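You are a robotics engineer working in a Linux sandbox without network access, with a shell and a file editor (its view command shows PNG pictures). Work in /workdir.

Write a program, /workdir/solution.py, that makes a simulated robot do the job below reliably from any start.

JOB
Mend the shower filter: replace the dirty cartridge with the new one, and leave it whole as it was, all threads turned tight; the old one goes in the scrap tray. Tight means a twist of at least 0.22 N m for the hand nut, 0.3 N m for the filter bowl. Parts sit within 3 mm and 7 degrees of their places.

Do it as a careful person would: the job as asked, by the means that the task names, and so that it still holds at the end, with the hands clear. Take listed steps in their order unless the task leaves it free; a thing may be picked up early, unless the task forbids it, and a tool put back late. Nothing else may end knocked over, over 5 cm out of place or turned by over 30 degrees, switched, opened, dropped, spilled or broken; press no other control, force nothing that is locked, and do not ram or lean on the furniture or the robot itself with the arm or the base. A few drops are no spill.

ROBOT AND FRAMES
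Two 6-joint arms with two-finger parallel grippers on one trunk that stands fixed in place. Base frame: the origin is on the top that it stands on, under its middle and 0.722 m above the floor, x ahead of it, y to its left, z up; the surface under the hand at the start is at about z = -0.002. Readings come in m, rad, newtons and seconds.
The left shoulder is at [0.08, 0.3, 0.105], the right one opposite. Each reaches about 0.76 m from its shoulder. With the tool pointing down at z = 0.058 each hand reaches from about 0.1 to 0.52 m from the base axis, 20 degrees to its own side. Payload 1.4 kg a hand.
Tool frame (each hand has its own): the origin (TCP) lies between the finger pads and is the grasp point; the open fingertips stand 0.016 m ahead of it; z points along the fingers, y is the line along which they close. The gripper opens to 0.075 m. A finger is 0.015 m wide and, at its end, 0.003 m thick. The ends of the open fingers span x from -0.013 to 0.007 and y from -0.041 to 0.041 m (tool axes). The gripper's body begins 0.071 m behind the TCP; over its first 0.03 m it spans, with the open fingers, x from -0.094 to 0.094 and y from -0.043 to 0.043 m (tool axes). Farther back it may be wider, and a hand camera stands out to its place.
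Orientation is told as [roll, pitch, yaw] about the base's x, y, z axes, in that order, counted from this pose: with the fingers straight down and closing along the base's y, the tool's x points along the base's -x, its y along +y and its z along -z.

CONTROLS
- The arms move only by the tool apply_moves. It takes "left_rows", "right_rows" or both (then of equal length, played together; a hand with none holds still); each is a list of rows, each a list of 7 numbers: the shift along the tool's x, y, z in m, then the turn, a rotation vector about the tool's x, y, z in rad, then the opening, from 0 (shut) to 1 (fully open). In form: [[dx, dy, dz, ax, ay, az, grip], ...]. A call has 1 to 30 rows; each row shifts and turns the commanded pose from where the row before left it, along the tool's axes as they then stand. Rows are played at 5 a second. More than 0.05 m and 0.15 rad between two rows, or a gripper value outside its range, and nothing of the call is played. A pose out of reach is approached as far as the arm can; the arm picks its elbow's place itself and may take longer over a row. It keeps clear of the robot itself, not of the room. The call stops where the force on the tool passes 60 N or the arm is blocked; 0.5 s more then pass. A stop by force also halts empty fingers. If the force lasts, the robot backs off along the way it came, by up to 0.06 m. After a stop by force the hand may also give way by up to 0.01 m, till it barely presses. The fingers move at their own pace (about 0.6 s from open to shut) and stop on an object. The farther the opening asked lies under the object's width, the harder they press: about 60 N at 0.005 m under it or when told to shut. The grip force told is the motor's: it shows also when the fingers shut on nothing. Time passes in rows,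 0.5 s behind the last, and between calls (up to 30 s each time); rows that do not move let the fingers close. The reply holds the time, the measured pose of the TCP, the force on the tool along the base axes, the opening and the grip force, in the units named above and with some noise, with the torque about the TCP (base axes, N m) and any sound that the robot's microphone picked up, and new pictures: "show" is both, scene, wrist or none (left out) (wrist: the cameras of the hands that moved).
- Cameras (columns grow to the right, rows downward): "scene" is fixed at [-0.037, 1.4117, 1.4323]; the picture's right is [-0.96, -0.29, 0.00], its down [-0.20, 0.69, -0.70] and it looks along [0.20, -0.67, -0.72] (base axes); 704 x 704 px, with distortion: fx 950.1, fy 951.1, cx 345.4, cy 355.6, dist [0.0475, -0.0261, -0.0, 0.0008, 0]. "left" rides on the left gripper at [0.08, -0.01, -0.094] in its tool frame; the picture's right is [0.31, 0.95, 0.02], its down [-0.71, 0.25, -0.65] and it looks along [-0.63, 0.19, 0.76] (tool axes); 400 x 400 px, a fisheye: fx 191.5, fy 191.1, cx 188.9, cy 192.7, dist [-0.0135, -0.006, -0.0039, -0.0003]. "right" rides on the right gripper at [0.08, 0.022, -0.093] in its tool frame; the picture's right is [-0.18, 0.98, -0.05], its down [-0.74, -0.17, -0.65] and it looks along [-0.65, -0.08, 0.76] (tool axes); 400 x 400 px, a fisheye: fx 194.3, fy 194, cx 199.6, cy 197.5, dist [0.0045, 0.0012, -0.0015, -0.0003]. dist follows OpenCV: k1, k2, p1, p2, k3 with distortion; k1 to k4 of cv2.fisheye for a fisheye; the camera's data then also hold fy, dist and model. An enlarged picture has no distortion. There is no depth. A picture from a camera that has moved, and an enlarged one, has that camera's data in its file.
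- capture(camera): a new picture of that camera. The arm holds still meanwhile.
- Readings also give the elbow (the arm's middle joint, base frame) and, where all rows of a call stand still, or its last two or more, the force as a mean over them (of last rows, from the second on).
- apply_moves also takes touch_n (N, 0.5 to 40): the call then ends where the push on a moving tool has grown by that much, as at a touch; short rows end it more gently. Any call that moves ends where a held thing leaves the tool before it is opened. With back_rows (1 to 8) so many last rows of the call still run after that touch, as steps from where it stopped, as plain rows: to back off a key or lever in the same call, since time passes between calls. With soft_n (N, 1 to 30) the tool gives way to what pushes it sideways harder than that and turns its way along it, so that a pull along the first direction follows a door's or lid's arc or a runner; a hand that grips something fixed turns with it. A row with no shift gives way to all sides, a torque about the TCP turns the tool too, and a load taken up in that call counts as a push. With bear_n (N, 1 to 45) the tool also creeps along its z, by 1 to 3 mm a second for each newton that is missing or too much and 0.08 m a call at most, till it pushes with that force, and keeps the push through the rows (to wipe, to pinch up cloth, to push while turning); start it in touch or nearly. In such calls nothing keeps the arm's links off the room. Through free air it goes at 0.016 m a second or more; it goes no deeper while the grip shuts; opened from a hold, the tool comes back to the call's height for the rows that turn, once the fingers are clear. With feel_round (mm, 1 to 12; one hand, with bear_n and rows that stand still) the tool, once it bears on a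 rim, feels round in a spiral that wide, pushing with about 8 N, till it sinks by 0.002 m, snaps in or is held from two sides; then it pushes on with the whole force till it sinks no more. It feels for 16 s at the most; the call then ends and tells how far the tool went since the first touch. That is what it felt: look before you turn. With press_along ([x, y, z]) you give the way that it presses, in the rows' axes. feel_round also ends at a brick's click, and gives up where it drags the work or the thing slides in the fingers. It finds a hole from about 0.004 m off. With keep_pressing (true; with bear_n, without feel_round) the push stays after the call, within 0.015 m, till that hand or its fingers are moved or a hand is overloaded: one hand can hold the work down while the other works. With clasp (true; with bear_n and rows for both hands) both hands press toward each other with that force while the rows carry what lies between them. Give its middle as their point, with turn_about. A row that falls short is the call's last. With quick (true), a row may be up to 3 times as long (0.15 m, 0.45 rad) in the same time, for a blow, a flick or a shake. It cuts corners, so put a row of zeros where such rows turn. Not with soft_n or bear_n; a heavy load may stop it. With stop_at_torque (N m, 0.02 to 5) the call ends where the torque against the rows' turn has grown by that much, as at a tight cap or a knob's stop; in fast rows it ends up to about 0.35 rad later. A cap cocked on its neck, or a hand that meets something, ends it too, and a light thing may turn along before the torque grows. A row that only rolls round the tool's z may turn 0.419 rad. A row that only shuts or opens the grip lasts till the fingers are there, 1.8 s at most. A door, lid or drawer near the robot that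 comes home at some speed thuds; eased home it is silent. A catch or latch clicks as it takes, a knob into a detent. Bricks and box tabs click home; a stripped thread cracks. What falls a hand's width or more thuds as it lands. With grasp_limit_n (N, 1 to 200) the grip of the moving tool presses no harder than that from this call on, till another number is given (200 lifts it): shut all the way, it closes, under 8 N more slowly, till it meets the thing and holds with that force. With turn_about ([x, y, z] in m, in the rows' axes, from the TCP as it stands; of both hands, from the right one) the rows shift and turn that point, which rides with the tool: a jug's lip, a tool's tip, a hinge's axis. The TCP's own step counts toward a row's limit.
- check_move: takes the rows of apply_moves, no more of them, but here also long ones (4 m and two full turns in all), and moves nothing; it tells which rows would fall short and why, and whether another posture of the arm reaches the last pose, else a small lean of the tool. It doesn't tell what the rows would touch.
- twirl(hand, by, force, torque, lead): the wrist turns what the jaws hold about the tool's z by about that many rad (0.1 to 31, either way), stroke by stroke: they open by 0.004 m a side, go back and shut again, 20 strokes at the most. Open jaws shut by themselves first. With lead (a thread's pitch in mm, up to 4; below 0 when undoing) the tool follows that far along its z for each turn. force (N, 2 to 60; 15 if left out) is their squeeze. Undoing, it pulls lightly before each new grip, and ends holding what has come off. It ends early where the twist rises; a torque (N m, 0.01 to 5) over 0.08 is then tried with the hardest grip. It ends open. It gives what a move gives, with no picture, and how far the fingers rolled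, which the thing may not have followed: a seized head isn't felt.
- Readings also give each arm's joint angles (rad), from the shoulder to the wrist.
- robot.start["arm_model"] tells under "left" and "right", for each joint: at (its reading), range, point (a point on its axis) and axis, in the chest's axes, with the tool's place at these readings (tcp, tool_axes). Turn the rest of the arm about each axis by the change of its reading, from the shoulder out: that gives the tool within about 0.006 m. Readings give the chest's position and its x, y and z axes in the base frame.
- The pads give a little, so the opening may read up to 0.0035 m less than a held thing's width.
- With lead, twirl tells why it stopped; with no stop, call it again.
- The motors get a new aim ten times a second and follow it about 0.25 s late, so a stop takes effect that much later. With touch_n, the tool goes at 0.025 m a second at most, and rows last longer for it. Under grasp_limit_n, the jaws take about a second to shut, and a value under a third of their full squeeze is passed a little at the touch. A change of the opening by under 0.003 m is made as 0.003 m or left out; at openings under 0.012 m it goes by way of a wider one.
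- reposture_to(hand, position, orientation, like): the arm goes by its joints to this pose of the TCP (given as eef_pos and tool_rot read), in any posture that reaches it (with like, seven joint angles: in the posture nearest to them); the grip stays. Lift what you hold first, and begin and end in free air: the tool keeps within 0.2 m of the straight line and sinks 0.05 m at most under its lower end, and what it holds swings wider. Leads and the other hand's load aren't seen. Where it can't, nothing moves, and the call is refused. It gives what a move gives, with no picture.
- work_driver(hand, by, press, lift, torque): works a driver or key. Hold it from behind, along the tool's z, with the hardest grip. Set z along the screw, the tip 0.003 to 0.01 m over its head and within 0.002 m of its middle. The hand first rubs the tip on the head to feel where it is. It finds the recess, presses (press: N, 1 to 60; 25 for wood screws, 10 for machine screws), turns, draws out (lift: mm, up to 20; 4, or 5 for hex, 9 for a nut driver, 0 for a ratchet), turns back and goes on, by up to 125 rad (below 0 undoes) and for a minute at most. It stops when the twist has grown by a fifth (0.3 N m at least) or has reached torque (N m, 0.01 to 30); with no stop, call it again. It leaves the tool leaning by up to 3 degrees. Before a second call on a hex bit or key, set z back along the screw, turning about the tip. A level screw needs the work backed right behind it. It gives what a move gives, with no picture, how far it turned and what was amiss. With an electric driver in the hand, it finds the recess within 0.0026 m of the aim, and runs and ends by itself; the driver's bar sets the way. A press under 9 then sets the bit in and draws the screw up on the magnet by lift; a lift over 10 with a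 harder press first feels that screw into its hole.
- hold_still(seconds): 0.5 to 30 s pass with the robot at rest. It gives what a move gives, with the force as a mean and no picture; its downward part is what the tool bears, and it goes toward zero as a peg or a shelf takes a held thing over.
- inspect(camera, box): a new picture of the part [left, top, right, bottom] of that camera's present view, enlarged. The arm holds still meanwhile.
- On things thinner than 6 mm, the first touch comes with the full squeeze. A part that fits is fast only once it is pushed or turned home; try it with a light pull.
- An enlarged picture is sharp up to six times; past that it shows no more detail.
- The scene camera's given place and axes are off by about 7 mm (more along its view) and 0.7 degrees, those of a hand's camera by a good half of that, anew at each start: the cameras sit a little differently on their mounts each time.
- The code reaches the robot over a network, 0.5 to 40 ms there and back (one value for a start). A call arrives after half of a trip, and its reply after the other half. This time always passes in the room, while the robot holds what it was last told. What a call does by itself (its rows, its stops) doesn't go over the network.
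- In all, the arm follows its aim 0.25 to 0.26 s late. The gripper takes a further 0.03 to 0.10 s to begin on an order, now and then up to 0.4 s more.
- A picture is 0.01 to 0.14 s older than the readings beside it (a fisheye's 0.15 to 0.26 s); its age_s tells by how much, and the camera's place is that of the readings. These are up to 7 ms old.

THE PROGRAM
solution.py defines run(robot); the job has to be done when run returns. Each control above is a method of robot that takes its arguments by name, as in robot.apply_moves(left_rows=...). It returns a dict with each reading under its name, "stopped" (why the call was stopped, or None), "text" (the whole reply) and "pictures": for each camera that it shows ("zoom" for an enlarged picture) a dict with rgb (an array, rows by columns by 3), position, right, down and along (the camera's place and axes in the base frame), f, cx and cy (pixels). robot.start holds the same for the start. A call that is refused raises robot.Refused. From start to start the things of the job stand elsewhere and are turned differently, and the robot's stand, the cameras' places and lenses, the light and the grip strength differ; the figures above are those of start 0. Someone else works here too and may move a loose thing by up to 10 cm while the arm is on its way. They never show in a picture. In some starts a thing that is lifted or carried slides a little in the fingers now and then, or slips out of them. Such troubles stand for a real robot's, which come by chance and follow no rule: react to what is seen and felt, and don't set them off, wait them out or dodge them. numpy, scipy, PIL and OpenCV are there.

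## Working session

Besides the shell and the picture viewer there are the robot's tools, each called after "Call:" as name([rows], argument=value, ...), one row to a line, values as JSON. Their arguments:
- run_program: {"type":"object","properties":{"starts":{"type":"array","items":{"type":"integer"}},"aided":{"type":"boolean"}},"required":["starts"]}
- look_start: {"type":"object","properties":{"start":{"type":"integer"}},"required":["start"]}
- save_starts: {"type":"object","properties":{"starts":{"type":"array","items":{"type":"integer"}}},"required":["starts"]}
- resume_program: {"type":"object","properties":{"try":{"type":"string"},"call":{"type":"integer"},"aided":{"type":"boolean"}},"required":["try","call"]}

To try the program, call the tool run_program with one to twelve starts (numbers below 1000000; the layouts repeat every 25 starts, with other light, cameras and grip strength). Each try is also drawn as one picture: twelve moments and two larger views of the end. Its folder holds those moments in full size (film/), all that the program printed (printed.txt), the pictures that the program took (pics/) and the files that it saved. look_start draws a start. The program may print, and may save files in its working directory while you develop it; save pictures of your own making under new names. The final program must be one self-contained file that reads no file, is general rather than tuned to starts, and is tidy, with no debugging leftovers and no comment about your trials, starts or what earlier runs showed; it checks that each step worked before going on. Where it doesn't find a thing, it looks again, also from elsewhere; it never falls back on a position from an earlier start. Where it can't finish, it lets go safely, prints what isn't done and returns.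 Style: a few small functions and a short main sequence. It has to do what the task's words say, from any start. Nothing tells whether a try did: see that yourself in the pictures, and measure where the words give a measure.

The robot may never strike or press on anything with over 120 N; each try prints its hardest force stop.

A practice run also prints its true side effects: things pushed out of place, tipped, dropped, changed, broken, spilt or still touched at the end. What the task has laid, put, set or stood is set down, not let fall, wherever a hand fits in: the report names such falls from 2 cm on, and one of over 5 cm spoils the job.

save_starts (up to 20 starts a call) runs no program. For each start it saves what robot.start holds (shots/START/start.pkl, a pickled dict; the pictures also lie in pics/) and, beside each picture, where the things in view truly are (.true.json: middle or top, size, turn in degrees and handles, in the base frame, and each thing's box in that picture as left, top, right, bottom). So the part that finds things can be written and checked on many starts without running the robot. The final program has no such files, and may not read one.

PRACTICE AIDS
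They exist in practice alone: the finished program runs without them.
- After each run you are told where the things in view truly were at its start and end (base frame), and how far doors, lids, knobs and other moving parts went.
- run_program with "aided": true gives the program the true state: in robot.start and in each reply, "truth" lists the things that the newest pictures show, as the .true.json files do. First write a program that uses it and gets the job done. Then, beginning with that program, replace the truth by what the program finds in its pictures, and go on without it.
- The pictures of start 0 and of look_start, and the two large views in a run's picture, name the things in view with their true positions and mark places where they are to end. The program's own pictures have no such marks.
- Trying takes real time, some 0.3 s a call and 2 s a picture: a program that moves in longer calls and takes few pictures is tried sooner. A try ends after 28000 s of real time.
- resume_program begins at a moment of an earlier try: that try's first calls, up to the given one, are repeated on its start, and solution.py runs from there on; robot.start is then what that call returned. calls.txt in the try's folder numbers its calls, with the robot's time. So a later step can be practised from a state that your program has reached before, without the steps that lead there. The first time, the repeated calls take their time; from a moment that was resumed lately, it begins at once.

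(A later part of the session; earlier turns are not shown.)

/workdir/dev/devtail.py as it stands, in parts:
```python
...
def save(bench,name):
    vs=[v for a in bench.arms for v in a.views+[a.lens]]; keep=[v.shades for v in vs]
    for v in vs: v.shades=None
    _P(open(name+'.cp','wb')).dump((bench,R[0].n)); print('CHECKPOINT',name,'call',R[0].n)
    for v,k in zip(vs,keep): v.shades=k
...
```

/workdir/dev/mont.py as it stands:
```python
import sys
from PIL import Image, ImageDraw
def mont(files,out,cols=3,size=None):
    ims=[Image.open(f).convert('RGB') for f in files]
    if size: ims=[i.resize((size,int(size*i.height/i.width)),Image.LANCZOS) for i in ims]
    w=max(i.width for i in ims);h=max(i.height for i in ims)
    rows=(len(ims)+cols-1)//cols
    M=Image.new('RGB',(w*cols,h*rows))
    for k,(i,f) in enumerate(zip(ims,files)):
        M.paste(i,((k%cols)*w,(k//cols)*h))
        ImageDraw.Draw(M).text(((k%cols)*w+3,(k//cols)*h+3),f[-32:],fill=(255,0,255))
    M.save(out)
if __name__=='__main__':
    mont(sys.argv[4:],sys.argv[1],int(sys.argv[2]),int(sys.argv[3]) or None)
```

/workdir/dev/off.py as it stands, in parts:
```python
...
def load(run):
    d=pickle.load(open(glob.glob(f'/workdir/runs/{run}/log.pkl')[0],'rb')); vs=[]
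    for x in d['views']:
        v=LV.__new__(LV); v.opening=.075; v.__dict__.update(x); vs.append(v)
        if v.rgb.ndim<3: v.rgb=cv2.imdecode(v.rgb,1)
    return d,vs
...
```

```bash
cd /workdir; sed -n 880,1306p dev/final_v6.py
```

```text
def make_way(bench, working=None):
    """Take all but the working arm to their rest, up and out at the side."""
    for arm in bench.arms:
        rest = arm.stance(arm.base + heading(1.1 * np.sign(arm.base[1])) * 0.27 + UP * 0.22, 0.4)
        if arm is not working and norm(gap(arm.aim, rest)) > 0.05:
            arm.move(*arm.arc(arm.raised(arm.aim, max(0.22 - arm.aim[2, 3], 0)), rest))


def presenting(bench, arm, grasp, *points):
    """The easiest poses that bring the foot of a part so grasped to the points, or None."""
    lean = np.clip(np.arctan2(-grasp[0, 2], -grasp[2, 2]), -0.7, 0.7)
    options = []
    for swing in np.arange(-1.6, 1.7, 0.4):
        poses = [arm.stance(point, lean, swing) for point in points]
        poses = [moved(pose, point - (pose @ grasp)[:3, 3]) for pose, point in zip(poses, points)]
        options.append((abs(swing) + 100 * bench.crowding(arm, poses[0]), poses))
    options.sort(key=lambda option: option[0])
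    return next((poses for _, poses in options if all(map(arm.reaches, poses))), None)


def lift_for(bench, part):
    """How far the part has to go along its axis to be clear."""
    return bench.head.at(1, 0.02)[2] - part.at(0)[2] if bench.on_rod(part) else 0.03


def best_grip(bench, arm, part, goals):
    """The easiest hold, if any, for lifting the part and standing it at the goals; either end may be its top."""
    options = []
    for axes in (part.pose[:3, :3], part.pose[:3, :3] @ FINGERS_DOWN)[:2 if part.bore else 1]:
        turned = part.placed(part.at(0.5), axes)
        point, tilt = turned.at(1, -part.pinch), turned.tilt * (norm(turned.tilt) > 0.07)
        for lean, swing in itertools.product(np.arange(-1.2, 1.25, 0.1), np.arange(-3, 3.1, 0.3)):
            pose = frame(point, turn(tilt)) @ frame(-point) @ arm.stance(point, lean, swing)
            if pose[2, 2] < -0.76:
                cost = 3 * abs(lean - 0.12) + 0.3 * abs(swing) + 100 * bench.crowding(arm, pose)
                options.append((cost, pose, turned.pose))
    for _, pose, part.pose in sorted(options, key=lambda option: option[0]):
        if (arm.reaches(pose) and arm.reaches(moved(pose, UP * (lift_for(bench, part) + 0.01)))
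                and presenting(bench, arm, inv(pose) @ part.pose, *goals)):
            return pose
    return None


def holds(arm, part):
    return abs(arm.reading("gripper_width") + 0.001 - part.width) < 0.005


def shut_on(arm, part, force):
    arm.settle(tries=3)
    arm.jaws(0, force)
    if not holds(arm, part):
        raise Failed(f"the fingers missed the {part.name}")


def see_in_hand(arm):
    """Check that the part is still held, and measure how it sits in the fingers if that can be seen."""
    if not holds(arm, arm.held):
        raise Failed(f"the {arm.held.name} has slipped out of the fingers")
    view = arm.look(arm.held)
    for shift, tilt in ((0.0015, 0.04), (0.005, 0.15)):
        seen = replace(arm.held)
        if fit(seen, [view], shift, (tilt, tilt, 0.15)) > FOUND:
            arm.held.pose, arm.grasp = seen.pose, inv(arm.pose) @ seen.pose
            return


def pick_up(bench, arm, part, *goals):
    """Lift a part that has just been located, unscrewing it if need be."""
    if part.pitch and bench.on_rod(part):
        unscrew(bench, arm, part)
    else:
        pose = best_grip(bench, arm, part, goals)
        if pose is None:
            raise Failed(f"the {part.name} lies where it cannot be gripped")
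        travel(bench, arm, pose)
        if fit(part, [arm.look(part)], 0.001, (0.01, 0.01, 0)) < 0.8 * FOUND:
            raise Failed(f"the {part.name} has been moved")
        arm.move(pose, speed=0.06)
        shut_on(arm, part, 25 + 8 * part.weight)
    arm.held, arm.grasp = part, inv(arm.pose) @ part.pose
    along = bench.head.pose[:3, 2] if bench.on_rod(part) else UP
    arm.move(moved(arm.aim, along * lift_for(bench, part)), speed=0.04, rest=2)
    see_in_hand(arm)


def carry(bench, arm, goal, above):
    """Bring the foot of the held part to the point above the goal, upright."""
    for _ in range(2):
        poses = presenting(bench, arm, arm.grasp, goal, above)
        if not poses:
            raise Failed(f"the {arm.held.name} cannot be brought to its place as it is held")
        travel(bench, arm, poses[1])
        see_in_hand(arm)
    arm.move(poses[1], speed=0.06)
    arm.settle(0.001, arm.grasp[:3, 3], 3)


def touch_down(arm):
    """Sink in small steps till the held part bears on something and the hand follows no more."""
    heights = [np.inf] * 3
    for _ in range(30):
        arm.move(moved(arm.aim, -UP * 0.002))
        heights.append(arm.pose[2, 3])
        if heights[-4] - heights[-1] < 0.0015:
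            arm.move(moved(arm.aim, UP * 0.005))
            return
    raise Failed(f"there is nothing under the {arm.held.name}")


def let_go(arm, rise=0.03):
    """Open a little, rise clear, and open wide."""
    part, arm.held = arm.held, None
    if part:
        arm.move(arm.aim)
    arm.jaws(arm.reading("gripper_width") + 0.016)
    arm.move(arm.raised(arm.aim, rise), speed=0.06)
    arm.jaws(0.075)


def set_down(bench, arm, spot):
    """Stand the held part at the spot and see that it stands there."""
    part = arm.held
    carry(bench, arm, spot, spot + UP * 0.022)
    touch_down(arm)
    let_go(arm)
    part.pose = frame(part.at(0))
    if fit(part, [arm.look(part)]) < FOUND:
        locate(bench, part)
    if norm(part.tilt) > 0.2 or apart(part.at(0), spot) > 0.03:
        raise Failed(f"the {part.name} does not stand where it was put")
    part.pose = frame(at_height(part.at(0), spot[2]))


# ---------------------------------------------------------------- threads

def widest_stroke(arm, point, lift=0.0):
    """The lean, and the swing to either side, for turning a part that is then lifted so far."""
    for span, lean in itertools.product(np.arange(1.45, 0.5, -0.15), np.arange(0.1, 0.65, 0.05)):
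        poses = [arm.stance(point + UP * 0.008, lean, swing) for swing in (-span, span)]
        if lean < 0.22 + 4 * lift and all(map(arm.reaches, poses + [arm.stance(point + UP * lift, lean)])):
            return lean, span
    raise Failed("the arm has no room to turn there")


def swing_to(arm, part, end, press=0.0, **options):
    """Swing the hand round the part, along its thread if pressing; tells if a torque ended it."""
    axis, rise = frame(part.at(1)), part.pitch / (2 * np.pi) if press else 0
    angles = np.linspace(0, end - arm.swing, int(abs(end - arm.swing) / 0.105) + 2)[1:]
    poses = [axis @ frame(UP * rise * angle, turn(UP * angle)) @ inv(axis) @ arm.aim for angle in angles]
    return arm.move(*itertools.takewhile(arm.reaches, poses), press=press, **options)


def take_hold(arm, part, lean, swing, force):
    """Open, swing back round the threaded part, see where it has got to, and shut on it."""
    arm.held = None
    arm.jaws(part.width + 0.02)
    views = [arm.look(part)]
    swing_to(arm, part, swing, rest=1)
    if fit(part, views + [arm.look(part)], 0.002, (0.01, 0.01, 0)) < FOUND / 1.5:
        raise Failed(f"the {part.name} has left its thread")
    arm.move(arm.stance(part.at(1, -part.pinch), lean, swing), speed=0.05)
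    shut_on(arm, part, force)


def comes_off(arm, part, least):
    """Pull lightly; tells if the part follows by at least so much, and then keeps hold of it."""
    arm.move(arm.aim)
    aim, height = arm.aim, arm.pose[2, 3]
    if not arm.held:
        arm.held, arm.grasp = part, inv(arm.pose) @ frame(part.at(0))
    arm.move(moved(aim, UP * (height + 0.0055 - aim[2, 3])), speed=0.02)
    if arm.pose[2, 3] < height + least:
        arm.held = None
        arm.move(aim)
    return arm.held is part


def unscrew(bench, arm, part):
    """Try if the part is loose already; if not, turn it stroke by stroke till it comes off its thread."""
    for stroke in range(30):
        lift = 0 if stroke in (1, 2, 3) else lift_for(bench, part) + 0.012
        lean, span = widest_stroke(arm, part.at(1, -part.pinch), lift)
        take_hold(arm, part, lean, -span if stroke else 0, 200 if stroke % 5 == 1 else 40)
        if stroke:
            swing_to(arm, part, span, press=2)
        if lift and comes_off(arm, part, 0.003):
            swing_to(arm, part, 0)
            return
        arm.move(arm.aim)
    raise Failed(f"the {part.name} does not come off")


def screw_tight(arm, part):
    """Run the part down its thread with a light grip, then tighten it with a hard one."""
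    for _ in range(30):
        lean, span = widest_stroke(arm, part.at(1, -part.pinch))
        take_hold(arm, part, lean, span, 12)
        if swing_to(arm, part, -span, press=3, stop_at_torque=0.12):
            take_hold(arm, part, lean, 0.5, 200)
            for swing in np.arange(0.475, -0.7, -0.025):
                swing_to(arm, part, swing, press=4)
                if arm.reading("ft_torque")[2] > part.twist:
                    arm.move(arm.pose)
                    return
        arm.move(arm.aim)
    raise Failed(f"the {part.name} does not come tight")


def thread_takes(arm, part):
    """Press the part on its thread and give it a first turn; tells if that holds it."""
    arm.move(moved(arm.aim, UP * (arm.pose[2, 3] - arm.aim[2, 3] - 0.001)), press=2 + part.weight)
    swing_to(arm, part, -1.45, press=2 + part.weight)
    return not comes_off(arm, part, 0.0015)


def sinks_in(arm, part, level):
    """Tells if the pressed part goes down to the level, with a light wobble if need be."""
    if part.at(0)[2] > level:
        pressed, widest = arm.aim, max(0.07 * part.height, 0.0025)
        eased = moved(pressed, UP * (arm.pose[2, 3] - pressed[2, 3] - 0.0035))
        spiral = [moved(eased, heading(step / 2) * np.sin(step / 16) * widest) for step in range(25)]
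        arm.move(*spiral, *reversed(spiral))  # one way alone would roll the part round
        arm.move(pressed, speed=0.015, press=1.5, rest=1)
    return part.at(0)[2] < level


def nearest_quarter(pose, thing):
    """The pose, turned by the quarter turns that bring it nearest to the thing's."""
    quarters = [pose @ frame(axes=turn(UP * quarter * np.pi / 2)) for quarter in range(4)]
    return min(quarters, key=lambda turned: norm(gap(turned, thing.pose)))


def slip_on(arm, holder, height):
    """Lower the held part onto the holder's mouth at that height, at places in a spiral, till it goes on."""
    part, mouth, drift = arm.held, holder.at(0, height), np.zeros(3)

    def foot_at(point):
        return moved(arm.aim, point - (arm.aim @ arm.grasp)[:3, 3])

    for attempt in range(9):
        place = mouth - drift + heading(2.4 * attempt) * 0.0007 * np.sqrt(attempt)
        arm.move(foot_at(place + UP * 0.005), speed=0.03)
        if part.pitch or part.chains:
            square = arm.swing + gap(part.pose, nearest_quarter(holder.pose, part))[5] - 0.02 * np.sin(2 * attempt)
            swing_to(arm, part, 0.6 if part.pitch else square)
            arm.move(foot_at(place + UP * 0.004), speed=0.03)
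        arm.settle(0.0005, arm.grasp[:3, 3], 4)
        arm.move(foot_at(place - UP * (0.003 if part.pitch else 0.006)), speed=0.015)
        arm.move(arm.aim, press=1.5 + min(part.weight, 2))
        see_in_hand(arm)
        drift = (drift + at_height(part.at(0) - place, 0)) / 2
        if thread_takes(arm, part) if part.pitch else sinks_in(arm, part, mouth[2] - 0.0045):
            return
        arm.move(foot_at(place + UP * 0.008), speed=0.03, rest=1)
        see_in_hand(arm)
    raise Failed(f"the {part.name} does not go on")


def slide_down(bench, arm):
    """Lead the held part past the ledge under the rod's thread, where it may catch, and down to its place."""
    part, head = arm.held, bench.head
    for level in (head.at(0, ROD_LEDGE * head.scale)[2] - 0.006, bench.home(part)[2, 3] + 0.005):
        down = head.pose[:3, 2] * (level - part.at(0)[2])
        arm.move(frame(arm.pose[:3, 3] + down, arm.aim[:3, :3]), speed=0.02, press=1.5)
        if not sinks_in(arm, part, level + 0.0015):
            raise Failed(f"the {part.name} sticks on the rod")
    touch_down(arm)


# ---------------------------------------------------------------- the job

def look_over(bench):
    """Calibrate the arms and find all that the job needs."""
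    wake(bench)
    find_filter(bench)
    bench.found_at = bench.filter.pose
    find_mat(bench)
    find_tray(bench)
    locate(bench, bench.new)


def hold_over(bench, arm, whole, goal):
    """Lift the closed filter and hold it just over the goal, turned like it."""
    pick_up(bench, arm, whole, goal[:3, 3])
    whole.weight += arm.excess_load()
    for _ in range(2):
        arm.move(arm.raised(goal @ inv(arm.grasp), 0.016), speed=0.04, rest=2)
        see_in_hand(arm)


def seat(bench, whole):
    """See that the closed filter stands square in the cradle, which keeps its head from turning."""
    arm = bench.worker
    for _ in range(3):
        find_filter(bench)
        find_cradle(bench)
        goal = nearest_quarter(bench.cradle.pose, whole)
        if (np.abs(gap(moved(goal, -UP * 0.002), whole.pose)) < (0.008, 0.008, 0.0065, 0.04, 0.04, 0.1)).all():
            bench.head.pose, whole.pose = whole.pose @ frame(UP * SEAT * whole.scale), None
            for part in bench.parts[:-1]:
                part.pose = bench.home(part)
            return
        hold_over(bench, arm, whole, goal)
        slip_on(arm, bench.cradle, 0.009)
        touch_down(arm)
        let_go(arm)
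    raise Failed("the filter does not go into its cradle")


def put_aside(bench, part, taker=None):
    """Stand the part on a free spot, if it can be in reach of the arm that is to take it from there."""
    arm = locate(bench, part)
    spot = bench.free_spot(part, arm, taker or bench.worker)
    if norm(part.tilt) > 0.15 and best_grip(bench, arm, part, (spot, spot + UP * 0.05)) is None:
        spot = bench.free_spot(part, arm, reach=0.3)
    pick_up(bench, arm, part, spot, spot + UP * 0.05)
    set_down(bench, arm, spot)


def make_ready(bench, part, taker):
    """Locate the part, and see that it stands upright, and where this arm can take it."""
    for _ in range(3):
        arm = locate(bench, part, None if bench.on_rod(part) else taker)
        if arm is taker and norm(part.tilt) < 0.15 and (part is bench.dirty or not bench.on_rod(part)):
            return
        put_aside(bench, part, taker)
    raise Failed(f"the {part.name} cannot be brought within reach")


def scrap(bench, part):
    """Stand the part in the tray, by way of the other arm if need be."""
    tray, arm = bench.tray, arm_for(bench, bench.tray.at(0))
    make_ready(bench, part, arm)
    pick_up(bench, arm, part, tray.at(0), tray.at(0, 0.05))
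    find_tray(bench, arm)
    set_down(bench, arm, tray.at(0, 0.004))
    find_tray(bench, arm)
    if apart(part.at(0), tray.at(0)) > 0.03:
        raise Failed(f"the {part.name} is not in the tray")


def install(bench, part):
    """Put the part in its place in the filter, tight if it has a thread."""
    arm, head = bench.worker, bench.head
    make_ready(bench, part, arm)
    if part is bench.bowl:
        locate(bench, bench.nut)
        head.pose = moved(head.pose, (bench.nut.at(0) - bench.home(bench.nut)[:3, 3]) * [1, 1, 0])
    else:
        find_rod(bench, part.level)
    above, home = head.at(1, 0.02), bench.home(part)[:3, 3]
    pick_up(bench, arm, part, home, above + UP * 0.01)
    carry(bench, arm, home, above)
    slip_on(arm, head, COLLAR * head.scale if part is bench.bowl else head.height)
    if part.pitch:
        screw_tight(arm, part)
    else:
        slide_down(bench, arm)
    let_go(arm)
    part.pose = bench.home(part)
    locate(bench, part)
    if not bench.on_rod(part) or part.at(0)[2] > home[2] + 0.0025:
        raise Failed(f"the {part.name} is not down in its place")


def put_back(bench, whole):
    """Stand the closed filter as it was found, if that was well away from its cradle."""
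    arm, goal = bench.worker, bench.found_at
    if apart(goal[:3, 3], bench.cradle.at(0)) < 0.038:
        return
    if whole.pose is None:
        whole.pose = bench.head.pose @ frame(-UP * SEAT * whole.scale)
        for part in (*filter(bench.on_rod, bench.parts), bench.head):
            part.pose = None
    find_filter(bench)
    hold_over(bench, arm, whole, goal)
    touch_down(arm)
    let_go(arm)
    find_filter(bench)
    if apart(whole.at(0), goal[:3, 3]) > 0.03:
        raise Failed("the filter does not stand where it was put")


def recover(bench):
    """Stand what is still held on a free spot, and take the open hands up."""
    for arm in bench.arms:
        part = arm.held
        for _ in range(3):
            if arm.held and holds(arm, part):
                with contextlib.suppress(Failed):
                    arm.move(arm.raised(arm.aim, max(lift_for(bench, part), 0)), speed=0.04)
                    set_down(bench, arm, bench.cradle.at(0) if part is bench.filter else bench.free_spot(part, arm))
        if arm.held:
            arm.held = None
            part.pose = bench.home(part) if bench.on_rod(part, 0.07) else frame(at_height(part.at(0), bench.top))
        if arm.grip < 1:
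            let_go(arm)


def persist(bench, step, part):
    for _ in range(6):
        try:
            return step(bench, part)
        except Failed as trouble:
            print(f"Trying again, as {trouble}.")
            recover(bench)
    raise Failed(f"the {part.name} could not be put where it belongs")


def run(robot):
    bench = Bench(robot)
    steps = [(seat, bench.filter),
             *[(put_aside, part) for part in (bench.bowl, bench.nut, bench.block, bench.spacer)],
             (scrap, bench.dirty),
             *[(install, part) for part in (bench.new, bench.spacer, bench.block, bench.nut, bench.bowl)],
             (put_back, bench.filter)]
    try:
        look_over(bench)
        while steps:
            persist(bench, *steps[0])
            del steps[0]
        print("The filter is mended and the dirty cartridge is in the scrap tray.")
    except Failed as trouble:
        undone = ", ".join(f"{step.__name__.replace('_', ' ')} the {part.name}" for step, part in steps)
        print(f"The job is not finished: {trouble}. Still to do: {undone}.")
    with contextlib.suppress(Failed):
        make_way(bench)
```

```bash
cd /workdir; cat > dev/probe569.py <<'E'
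def say(tag, r, z):
    t = [t for t in z.get("truth", []) if t["name"] == "spacer disc"]
    print(tag, r["left_eef_pos"], r["left_gripper_width"], r["left_ft_force"][2], *[(x.get("centre"), x.get("tilt")) for x in t[:1]])
def run(robot):
    def go(tag, dz, w):
        r = robot.apply_moves(left_rows=[[0, 0, dz / 3, 0, 0, 0, w / .075]] * (3 if dz else 1), grasp_limit_n=200)
        say(tag, r, robot.inspect(camera="left", box=[110, 130, 270, 290]))
    say("held", robot.start, robot.inspect(camera="left", box=[110, 130, 270, 290]))
    w = robot.start["left_gripper_width"] + .016
    go("open", 0, w); go("up", -.03, w); go("wide", 0, .075); go("down", .034, .075); go("up", -.034, .075)
E
cp dev/probe569.py solution.py; ls -d runs/049* 2>/dev/null | head -20; ls | head -30; sed -n 555,580p $(ls -d */049_start569)/calls.txt | cut -c1-220
```

```text
runs/049_start550
runs/049_start554
runs/049_start555
runs/049_start557
runs/049_start558
runs/049_start559
runs/049_start562
runs/049_start563
runs/049_start566
runs/049_start568
runs/049_start569
runs/049_start572
dev
pics
runs
shots
solution.py
start0
555 813.5 s apply_moves
556 814.2 s apply_moves
557 815.0 s apply_moves
558 815.7 s apply_moves
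559 816.4 s apply_moves
560 817.1 s apply_moves
561 817.8 s apply_moves
562 818.5 s apply_moves
563 819.3 s apply_moves
564 820.0 s apply_moves
565 820.7 s apply_moves
566 821.8 s apply_moves
567 822.8 s apply_moves
568 822.8 s inspect
569 825.3 s apply_moves
570 826.0 s reposture_to
571 826.0 s inspect
572 831.0 s apply_moves
573 831.7 s reposture_to
574 831.7 s inspect
575 834.9 s apply_moves
576 835.6 s reposture_to
577 835.6 s inspect
578 849.0 s apply_moves
579 849.8 s reposture_to
580 849.8 s inspect
```

Call:
resume_program(try="049_start569", call=564, aided=true)

```text
start 569: the program ran to its end; ended at 825 s after 11 calls; force stops 0; side effects: filter disc is still touched; picture: runs/052_start569/film.png
truly, at the start (base frame, m): new cartridge middle [0.238, -0.158, 0.03], turned 60.0 degrees; spacer disc middle [0.273, 0.208, 0.086], turned -91.0 degrees; carbon block middle [0.273, 0.208, 0.106], turned -91.0 degrees; filter bowl middle [0.273, 0.208, 0.105], turned 94.0 degrees; dirty cartridge middle [0.273, 0.208, 0.063], turned -91.0 degrees; scrap tray top [0.312, 0.061, 0.015], turned 103.0 degrees; filter head middle [0.273, 0.208, 0.071], turned -91.0 degrees; folded yellow t-shirt middle [0.547, -0.23, 0.035], turned 90.0 degrees; service board middle [0.272, 0.13, 0.008], turned -91.0 degrees; folded red t-shirt middle [0.536, -0.222, 0.014], turned 88.0 degrees; linen tray middle [0.54, -0.226, 0.005], turned 89.0 degrees; scrap tray middle [0.312, 0.061, 0.022], turned 103.0 degrees; cedar block middle [0.558, 0.212, 0.01], turned 86.0 degrees; blue dish middle [0.561, -0.412, 0.009], turned 90.0 degrees; teal t-shirt middle [0.523, 0.031, 0.031], its own corners (two of the hem, then the upper outer ends)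 [[0.601, 0.04, 0.001], [0.541, 0.024, 0.001], [0.501, 0.123, 0.0], [0.587, -0.039, 0.0]], the middle of its top edge [0.444, 0.068, 0.005], 20% lying open; filter leaflet middle [0.514, 0.493, 0.132], turned -89.0 degrees
truly, at the end (base frame, m): new cartridge middle [0.237, -0.157, 0.03], turned 60.0 degrees; spacer disc middle [0.201, 0.113, 0.044], turned -97.0 degrees; carbon block middle [0.344, 0.331, 0.027], turned -86.0 degrees; hand nut middle [0.267, 0.348, 0.017], turned -34.0 degrees; filter bowl middle [0.327, 0.48, 0.071], turned -80.0 degrees; dirty cartridge middle [0.271, 0.21, 0.063], turned -91.0 degrees; scrap tray top [0.312, 0.062, 0.015], turned 103.0 degrees; service board middle [0.272, 0.13, 0.008], turned -91.0 degrees; scrap tray middle [0.312, 0.062, 0.022], turned 103.0 degrees; filter head middle [0.272, 0.21, 0.071], turned -91.0 degrees; teal t-shirt middle [0.523, 0.031, 0.031], its own corners (two of the hem, then the upper outer ends) [[0.601, 0.04, 0.001], [0.541, 0.024, 0.001], [0.501, 0.123, 0.0], [0.587, -0.039, 0.0]], the middle of its top edge [0.444, 0.068, 0.005], 20% lying open; cedar block middle [0.558, 0.212, 0.01], turned 86.0 degrees
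held [0.1951, 0.1027, 0.0326] 0.0447 -1.5 ([0.194, 0.1, 0.016], 0)
open [0.1951, 0.1027, 0.0326] 0.0607 -0.2 ([0.199, 0.106, 0.016], 1)
up [0.1935, 0.1043, 0.0607] 0.0607 -1.3 ([0.198, 0.108, 0.044], 1)
wide [0.1934, 0.1046, 0.0617] 0.0747 -2.5 ([0.202, 0.114, 0.045], 0)
down [0.1976, 0.0993, 0.0362] 0.0747 1.8 ([0.205, 0.108, 0.02], 1)
up [0.1929, 0.1036, 0.0609] 0.0747 -1.1 ([0.201, 0.113, 0.044], 0)
```

```bash
cd /workdir; ls runs/052_start569/pics | head -30; cat dev/pc.py; python3 - <<'E'
import glob
from PIL import Image
fs=sorted(glob.glob('/workdir/runs/052_start569/pics/*zoom*.png'))[-6:]
print(fs)
W=Image.new('RGB',(1200,800))
for i,f in enumerate(fs): W.paste(Image.open(f).resize((400,400)),(i%3*400,i//3*400))
W.save('/tmp/m.png')
E
```

```text
616_zoom.json
616_zoom.png
618_zoom.json
618_zoom.png
620_zoom.json
620_zoom.png
622_zoom.json
622_zoom.png
624_zoom.json
624_zoom.png
626_zoom.json
626_zoom.png
# pc.py RUNDIR cols size call... : montage of the pictures of these calls of a final run
import sys,glob,json,os,subprocess
d='/workdir/runs/'+sys.argv[1]
calls=[int(l.split()[0]) for l in open(d+'/calls.txt') if l.split()[-1] in('capture','inspect')]
pics=sorted((f for f in glob.glob(d+'/pics/*.png') if not os.path.basename(f).startswith('000_')),key=lambda f:int(os.path.basename(f).split('_')[0]))
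print(len(calls),len(pics)); M=dict(zip(calls,pics)); fs=[M[int(c)] for c in sys.argv[4:]]
for c,f in zip(sys.argv[4:],fs): print(c,os.path.basename(f),json.load(open(f[:-3]+'json')).get('position'))
subprocess.run(['python3','/workdir/dev/mont.py','/tmp/m.png',*sys.argv[2:4],*fs])
['/workdir/runs/052_start569/pics/616_zoom.png', '/workdir/runs/052_start569/pics/618_zoom.png', '/workdir/runs/052_start569/pics/620_zoom.png', '/workdir/runs/052_start569/pics/622_zoom.png', '/workdir/runs/052_start569/pics/624_zoom.png', '/workdir/runs/052_start569/pics/626_zoom.png']
```

View /tmp/m.png

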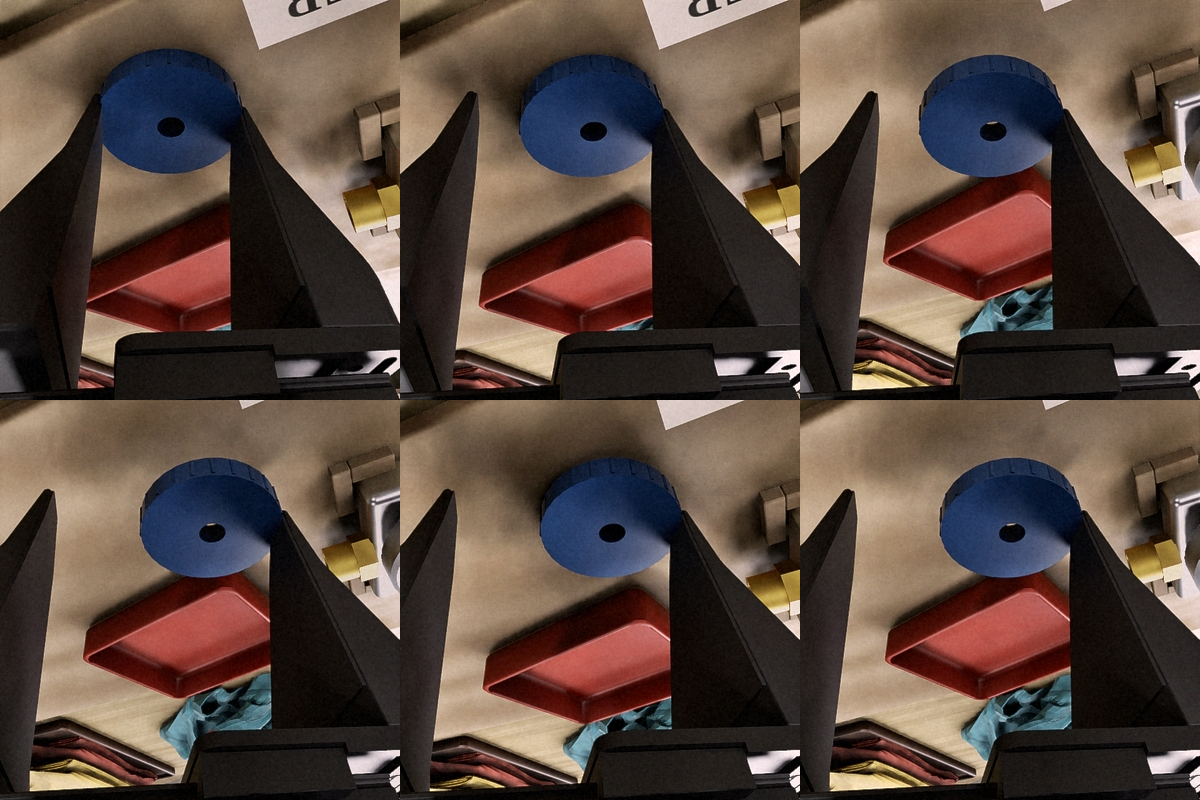

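```bash
cd /workdir; cat > dev/probe569.py <<'E'
def say(tag, r, z):
    t = [t for t in z.get("truth", []) if t["name"] == "spacer disc"]
    print(tag, r["left_eef_pos"], r["left_gripper_width"], r["left_ft_force"][2], *[(x.get("centre"), x.get("tilt")) for x in t[:1]])
def run(robot):
    def go(tag, d, w):
        r = robot.apply_moves(left_rows=[[d[0] / 3, d[1] / 3, d[2] / 3, 0, 0, 0, w / .075]] * (3 if any(d) else 1), grasp_limit_n=200)
        say(tag, r, robot.inspect(camera="left", box=[110, 130, 270, 290]))
    w = robot.start["left_gripper_width"] + .016
    go("open", (0, 0, 0), w); go("up", (0, 0, -.03), w); go("wide", (0, 0, 0), .075); go("down", (0, 0, .034), .075)
    for _ in range(3):
        go("more", (0, 0, .004), .075)
    go("up", (0, 0, -.025), .075)
    go("down", (0, 0, .025), .075)
    go("wipe", (.015, 0, 0), .075)
    go("up", (0, 0, -.025), .075)
E
cp dev/probe569.py solution.py
```

```text
(no output)
```

Call:
resume_program(try="049_start569", call=564, aided=true)

```text
start 569: the program ran to its end; ended at 832 s after 22 calls; force stops 0; side effects: none; picture: runs/053_start569/film.png
truly, at the start (base frame, m): new cartridge middle [0.238, -0.158, 0.03], turned 60.0 degrees; spacer disc middle [0.273, 0.208, 0.086], turned -91.0 degrees; carbon block middle [0.273, 0.208, 0.106], turned -91.0 degrees; filter bowl middle [0.273, 0.208, 0.105], turned 94.0 degrees; dirty cartridge middle [0.273, 0.208, 0.063], turned -91.0 degrees; scrap tray top [0.312, 0.061, 0.015], turned 103.0 degrees; filter head middle [0.273, 0.208, 0.071], turned -91.0 degrees; folded yellow t-shirt middle [0.547, -0.23, 0.035], turned 90.0 degrees; service board middle [0.272, 0.13, 0.008], turned -91.0 degrees; folded red t-shirt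 middle [0.536, -0.222, 0.014], turned 88.0 degrees; linen tray middle [0.54, -0.226, 0.005], turned 89.0 degrees; scrap tray middle [0.312, 0.061, 0.022], turned 103.0 degrees; cedar block middle [0.558, 0.212, 0.01], turned 86.0 degrees; blue dish middle [0.561, -0.412, 0.009], turned 90.0 degrees; teal t-shirt middle [0.523, 0.031, 0.031], its own corners (two of the hem, then the upper outer ends) [[0.601, 0.04, 0.001], [0.541, 0.024, 0.001], [0.501, 0.123, 0.0], [0.587, -0.039, 0.0]], the middle of its top edge [0.444, 0.068, 0.005], 20% lying open; filter leaflet middle [0.514, 0.493, 0.132], turned -89.0 degrees
truly, at the end (base frame, m): new cartridge middle [0.237, -0.157, 0.03], turned 60.0 degrees; spacer disc middle [0.206, 0.106, 0.015], turned -98.0 degrees; carbon block middle [0.344, 0.331, 0.027], turned -86.0 degrees; hand nut middle [0.267, 0.348, 0.017], turned -34.0 degrees; filter bowl middle [0.327, 0.48, 0.071], turned -80.0 degrees; dirty cartridge middle [0.271, 0.21, 0.063], turned -91.0 degrees; scrap tray top [0.312, 0.062, 0.015], turned 103.0 degrees; service board middle [0.272, 0.13, 0.008], turned -91.0 degrees; filter head middle [0.272, 0.21, 0.071], turned -91.0 degrees; scrap tray middle [0.312, 0.062, 0.022], turned 103.0 degrees; teal t-shirt middle [0.523, 0.031, 0.031], its own corners (two of the hem, then the upper outer ends) [[0.601, 0.04, 0.001], [0.541, 0.024, 0.001], [0.501, 0.123, 0.0], [0.587, -0.039, 0.0]], the middle of its top edge [0.444, 0.068, 0.005], 20% lying open; cedar block middle [0.558, 0.212, 0.01], turned 86.0 degrees
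open [0.1951, 0.1027, 0.0326] 0.0607 -0.3 ([0.199, 0.106, 0.016], 0)
up [0.1936, 0.1041, 0.0606] 0.0607 -2.0 ([0.198, 0.108, 0.044], 1)
wide [0.1936, 0.1043, 0.0616] 0.0747 -1.4 ([0.202, 0.113, 0.045], 0)
down [0.1981, 0.0994, 0.0362] 0.0747 1.4 ([0.206, 0.108, 0.019], 1)
more [0.1983, 0.0984, 0.0319] 0.0747 1.7 ([0.206, 0.107, 0.016], 1)
more [0.1985, 0.0985, 0.0317] 0.0747 4.5 ([0.206, 0.107, 0.016], 1)
more [0.1985, 0.0981, 0.0292] 0.0746 8.1 ([0.206, 0.107, 0.015], 0)
up [0.1948, 0.1027, 0.0399] 0.0747 -2.1 ([0.206, 0.107, 0.015], 0)
down [0.1989, 0.0978, 0.029] 0.0745 9.1 ([0.206, 0.106, 0.015], 0)
wipe [0.1967, 0.0979, 0.0293] 0.0746 8.4 ([0.206, 0.106, 0.015], 0)
up [0.1843, 0.1137, 0.0387] 0.0747 -2.0 ([0.206, 0.106, 0.015], 0)
```

```bash
cd /workdir; cp dev/final_v6.py solution.py; cat runs/049_start569/printed.txt | cut -c1-200; cd dev; cat pat.sh; bash pat.sh 049_start569 1,400 | tail -n 25 | cut -c1-260; cat x29.py | head -60
```

```text
Trying again, as the spacer disc does not stand where it was put.
Trying again, as the fingers missed the spacer disc.
Trying again, as the spacer disc is not to be seen.
Trying again, as the fingers missed the spacer disc.
Trying again, as the fingers missed the spacer disc.
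Trying again, as the spacer disc is not to be seen.
The job is not finished: the spacer disc could not be put where it belongs. Still to do: put aside the spacer disc, scrap the dirty cartridge, install the new cartridge, install the spacer disc, insta
awk '{printf "%s", ($4=="inspect")?"[" $1 "]":($4=="capture")?"{}":($4=="reposture_to")?"r":"."} END{print ""}' /workdir/runs/$1/calls.txt | sed 's/\(\.{}\)\{8,\}/SURVEY/g' | fold -w 240 | sed -n "$2p"
{}{}..rSURVEY...rSURVEY..r{}.r{}.r{}.r[94].r[97].r[100]{}.r{}.r{}.r{}...r[115].r[118].r[121]..r{}.r{}.r{}.r[134].r[137].r[140].r[143].r[146].r[149].r[152].r[155].r[158].[160].[162].......[170].[172].....[178].[180]........[189].[191].......
[199].[201].........[211].[213].........[223].[225]........[234].[236]..........[247].r[250].r[253]........................[278].r[281].r[284].r[287].[289].[291].......[299].[301].....[307].[309]........[318].[320].....[326].[328]........[3
37].[339].........[349].[351]...........[363].[365]..........[376].[378]........[387].[389]........[398].[400]...........[412].[414]........[423].[425]...........[437].[439]..........[450].r[453].r[456]....................[477].r[480].r[483
].r[486].r[489]......[496].r[499].r[502]......................[525].r[528].r[531].r[534].r[537]...[541].r[544].r[547]....................[568].r[571].r[574].r[577].r[580].r[583].r[586]..rSURVEY...rSURVEY..r[669].r[672].r[675]..r[679].r[682]
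.r[685].r[688].r[691].r[694].r[697].r[700].r[703].r[706].........r[717].r[720].r[723]...r[728].r[731].r[734]..rSURVEY...rSURVEY..r[817].r[820].r[823]..r[827].r[830].r[833].r[836].r[839].r[842]....r[848].r[851].r[854]....r[860].r[863].r[866]
...r[871].r[874].r[877]..rSURVEY...rSURVEY..r[960].r[963].r[966]..r[970].r[973].r[976].r[979].r[982].r[985]....r[991].r[994].r[997]....r[1003].r[1006].r[1009]...r[1014].r[1017].r[1020]...r[1025].r[1028].r[1031]...r[1036].r[1039].r[1042]..rS
URVEY...rSURVEY..r[1125].r[1128].r[1131]..r[1135].r[1138].r[1141].r[1144].r[1147].r[1150]....r[1156].r[1159].r[1162]....r[1168].r[1171].r[1174]...r[1179].r[1182].r[1185]..rSURVEY...rSURVEY..r[1268].r[1271].r[1274].r[1277].........r[1288].r[
1291].r[1294].r[1297].r[1300].r[1303]..rSURVEY...rSURVEY..r[1386].r[1389].r[1392]..r[1396].r[1399].r[1402].r[1405].........r[1416].r[1419].r[1422]..r[1426].r[1429].r[1432]..rSURVEY...rSURVEY..r[1515].r[1518].r[1521]..r[1525].r[1528].r[1531]
.r[1534].r[1537].r[1540]....r[1546].r[1549].r[1552].r[1555].r[1558].r[1561]....r[1567].r[1570].r[1573].rSURVEY...rSURVEY..r[1655].r[1658].r[1661]..r[1665].r[1668].r[1671].r[1674].r[1677].r[1680]....r[1686].r[1689].r[1692].r[1695].r[1698].r[
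1701]....r[1707].r[1710].r[1713]..
# replay of a final run: calibrated views by call number
from off import *
from PIL import Image
def pics(run):
    d='/workdir/runs/'+run
    calls=[int(l.split()[0]) for l in open(d+'/calls.txt') if l.split()[-1] in('capture','inspect')]
    fs=sorted((f for f in glob.glob(d+'/pics/*.png') if not os.path.basename(f).startswith('000_')),key=lambda f:int(os.path.basename(f).split('_')[0]))
    return dict(zip(calls,fs))
def pic(f): return dict(json.load(open(f[:-3]+'json')),rgb=np.array(Image.open(f).convert('RGB')))
class Replay:
    def __init__(s,run):
        s.P=pics(run); st=pickle.load(open(f'/workdir/shots/{run.split("start")[1]}/start.pkl','rb')); s.b=b=Bench(FR(st)); s.m={a.side:a.mount for a in b.arms}; c=f'/tmp/cal_{run}.pkl'
        if not os.path.exists(c):
            d,dv=load('040_start408')
            for old,f in zip(dv[:38],s.P.values()):
                a=b.arms[old.side=='left']; v=View(pic(f)); v.motors=a.joints_for(v.pose@inv(a.mount),old.motors); v.slack=old.slack; v.opening=.075; a.views.append(v)
            for a in b.arms: find_mount(a)
            print(calibrate(b.arms)); pickle.dump([(a.mount,a.errors) for a in b.arms],open(c,'wb'))
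        for a,(m,e) in zip(b.arms,pickle.load(open(c,'rb'))): a.mount,a.errors=m,e
    def views(s,side,*calls,opening=.075):
        a=s.b.arms[side=='left']; out=[]
        for n in calls:
            v=View(pic(s.P[n])); v.motors=a.joints_for(v.pose@inv(s.m[side]),a.zero); v.tool=a.true_pose(v.motors); v.pose=v.tool@a.camera_mount(); v.opening=opening; out.append(v)
        return out
if __name__=='__main__':
    R=Replay('042_start503'); b=R.b; S=1.05
    def find(t,mid,V):
        t=replace(t,scale=S); sh,r=best_fit([g for z in(-.008,0,.008) for g in scattered(t.placed(np.add(mid,UP*z)))[:7]],V,.005,(.04,.04,0),.02); print(t.name,round(sh,2),r.at(0),r.scale); return r
    k=find(b.block,(.277,-.136,.099),R.views('right',456,459,462)); S=k.scale
    find(b.new,(.277,-.136,.055),R.views('right',666,669,672)); find(b.spacer,(.277,-.136,.078),R.views('right',729,732,735)); find(b.block,(.277,-.136,.099),R.views('right',788,791,794))
    head=replace(b.head,scale=S,pose=frame(k.at(0)-UP*.045*S)); print('tip',head.at(1)); ims=[]
    for calls in((621,624,627),(684,687,690),(747,750,753)):
        V=R.views('right',*calls); foot=.06; drums=[(r,max(lo-foot,0),hi-foot) for r,lo,hi in head.drums if hi>foot]; o=[]
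        for z in (-.002,-.001,0,.001,.002,.003,.005,.008,.011):
            rod=replace(head,drums=drums,pose=head.pose@frame(UP*(foot*S+z))); sh=best_fit([rod],V,(.003,.003,.0015),(0,0,0),0)[0]; o.append(f'{sh:.2f}/{(rod.at(1)-head.at(1))[2]*1e3:.1f}')
            if z==0: ims+=[draw(v,[rod],300) for v in V[:1]]
        print(calls,*o)
```

View /workdir/runs/049_start569/film.png

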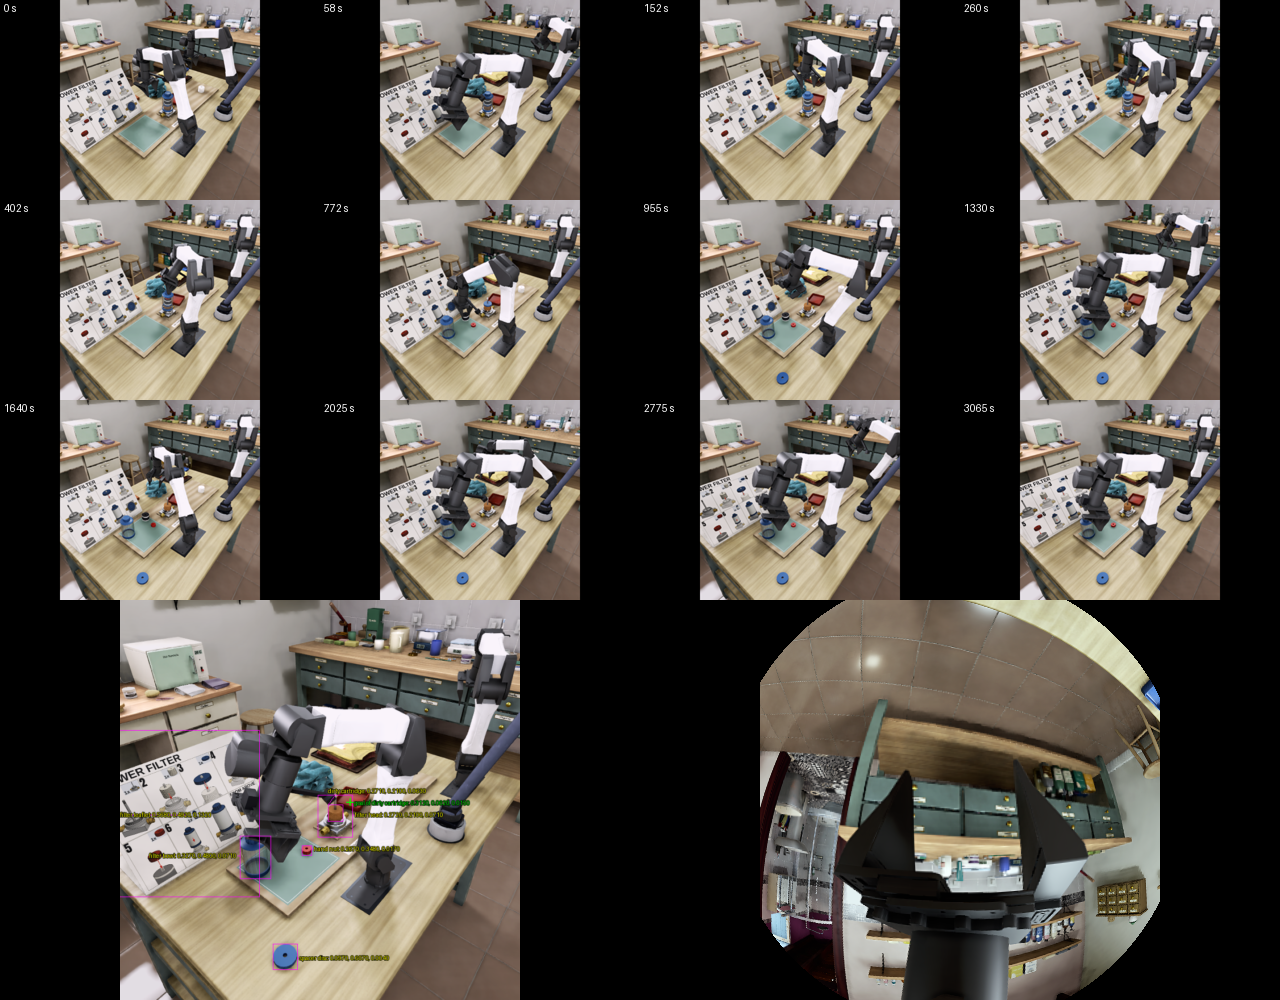

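```bash
cd /workdir/dev; awk '$1==586||$1==628||$1==666||$1==669||$1==675||$1==734||$1==817||$1==823||$1==877' ../runs/049_start569/calls.txt; awk '$4=="capture" && $1>586 && $1<668{printf "%s ",$1}' ../runs/049_start569/calls.txt; echo; cat x35.py | head -20; cat off.py | head -40
python3 - <<'E'
import json,glob
for f in glob.glob('/workdir/shots/569/pics/*scene*.true.json'):
    d=json.load(open(f)); d=d if isinstance(d,list) else d.get('things',d)
    for t in d:
        if any(k in str(t.get('name')) for k in('leaflet','board','mat')): print(t)
E
python3 pc.py 049_start569 4 330 630 632 669 672 675 778 780 817 >/dev/null
```

```text
586 859.4 s inspect
628 920.6 s apply_moves
666 973.3 s apply_moves
669 978.8 s inspect
675 988.3 s inspect
734 1128.6 s inspect
817 1248.5 s inspect
823 1258.1 s inspect
877 1419.1 s inspect
591 593 595 597 599 601 603 605 607 609 611 613 615 617 619 621 623 625 631 633 635 637 639 641 643 645 647 649 651 653 655 657 659 661 663 665 
from x29 import *
R=Replay('046_start543'); b=R.b
def centre(V):
    A=0;B=0
    for v in V:
        d=v.pose[:3,:3]@v.rays(np.ones(2)*len(v.rgb)/2); M=np.eye(3)-np.outer(d,d); A=A+M; B=B+M@v.pose[:3,3]
    return np.linalg.solve(A,B)
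tilts=[0*UP]+[heading(.57*n)*np.pi/2 for n in range(11)]+[heading(1.05*n)*.4 for n in range(6)]
def inview(t,V): return [round(v.shows(v.pixels(t.outline(v.pose[:3,3])[0])).mean(),2).item() for v in V]
if __name__=='__main__':
  for side,c in(('left',673),('right',685),('left',697),('left',718),('left',739)):
    V=R.views(side,c,c+3,c+6); g=b.new.placed(centre(V)); sh,t=best_fit([replace(g)],V,.004,(.04,.04,0)); print(c,g.at(.5),round(sh,2),end=' | ')
    for _ in range(3):
        sh,t=best_fit(scattered(t)+[g.placed(t.at(.5),turn(x)) for x in tilts],V,.008,(.2,.2,.2)); print(round(sh,2),round(norm(t.at(.5)-g.at(.5))*1e3),inview(t,V),end=' | ')
    print()
# offline helpers
import pickle,sys,os,glob,json,time
sys.path.insert(0,'/workdir/dev')
from core import *
np.set_printoptions(suppress=True, linewidth=200, precision=4)
class LV(View):
    def __getattr__(v,n):
        if n not in('shades','slopes'): raise AttributeError(n)
        v.shades=cv2.GaussianBlur(v.rgb/np.float32(255),(0,0),.6); v.slopes=np.gradient(v.shades,axis=(1,0)); return v.__dict__[n]
def load(run):
    d=pickle.load(open(glob.glob(f'/workdir/runs/{run}/log.pkl')[0],'rb')); vs=[]
    for x in d['views']:
        v=LV.__new__(LV); v.opening=.075; v.__dict__.update(x); vs.append(v)
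        if v.rgb.ndim<3: v.rgb=cv2.imdecode(v.rgb,1)
    return d,vs
def draw(v,things=(),size=600,col=(255,0,255),img=None):
    k=size/len(v.rgb); im=cv2.resize(v.rgb,(size,size),interpolation=cv2.INTER_CUBIC) if img is None else img
    for t in things:
        p,_=t.outline(v.pose[:3,3]); h=v.hides(p)
        for q,hh in zip((v.pixels(p)+.5)*k-.5,h): cv2.circle(im,(int(q[0]*16),int(q[1]*16)),20,(255,255,0) if hh else col,-1,cv2.LINE_AA,4)
    return im
def sheet(ims,cols,out='/workdir/dev/m1.png'):
    ims=list(ims)
    while len(ims)%cols: ims.append(ims[0]*0)
    cv2.imwrite(out,np.vstack([np.hstack(ims[i:i+cols]) for i in range(0,len(ims),cols)])[...,::-1])
class FR:
    def __init__(s,start): s.start=start
def replay(d,side='left'):
    """per call: cmd joints, measured joints, joint torques"""
    arm=Arm(FR(d['log'][0][2]),side); cmd=arm.read_pose; out=[]; q=arm.motors
    for i,(n,k,o) in enumerate(d['log']):
        if n=='apply_moves' and side+'_rows' in k:
            for r in k[side+'_rows']:
                cmd=cmd@frame(r[:3],turn(r[3:6])); q=arm.joints_for(cmd,q)
            arm.note(o,[q]); J=arm.chain(arm.motors)[1]
            out.append((i,q,arm.motors,J.T@np.r_[arm.reading('ft_force'),arm.reading('ft_torque')],len(k[side+'_rows'])))
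    return out
def scatter(xs,ys,size=300,lim=None,title=''):
    im=np.full((size,size,3),255,np.uint8); xs=np.array(xs);ys=np.array(ys)
    lx,ly=lim or (np.abs(xs).max()*1.05,np.abs(ys).max()*1.05)
{'name': 'service board', 'centre': [0.272, 0.13, 0.008], 'size': [0.808, 0.236, 0.019], 'yaw': -91.0, 'tilt': 0, 'foot_top_z': [-0.001, 0.018], 'box': [186, 281, 560, 561]}
{'name': 'filter leaflet', 'centre': [0.514, 0.493, 0.132], 'size': [0.42, 0.193, 0.265], 'yaw': -89.0, 'tilt': 0, 'foot_top_z': [-0.001, 0.264], 'box': [-7, 235, 290, 545]}Traceback (most recent call last):
  File "/workdir/dev/pc.py", line 6, in <module>
    print(len(calls),len(pics)); M=dict(zip(calls,pics)); fs=[M[int(c)] for c in sys.argv[4:]]
                                                              ~^^^^^^^^
KeyError: 630
```

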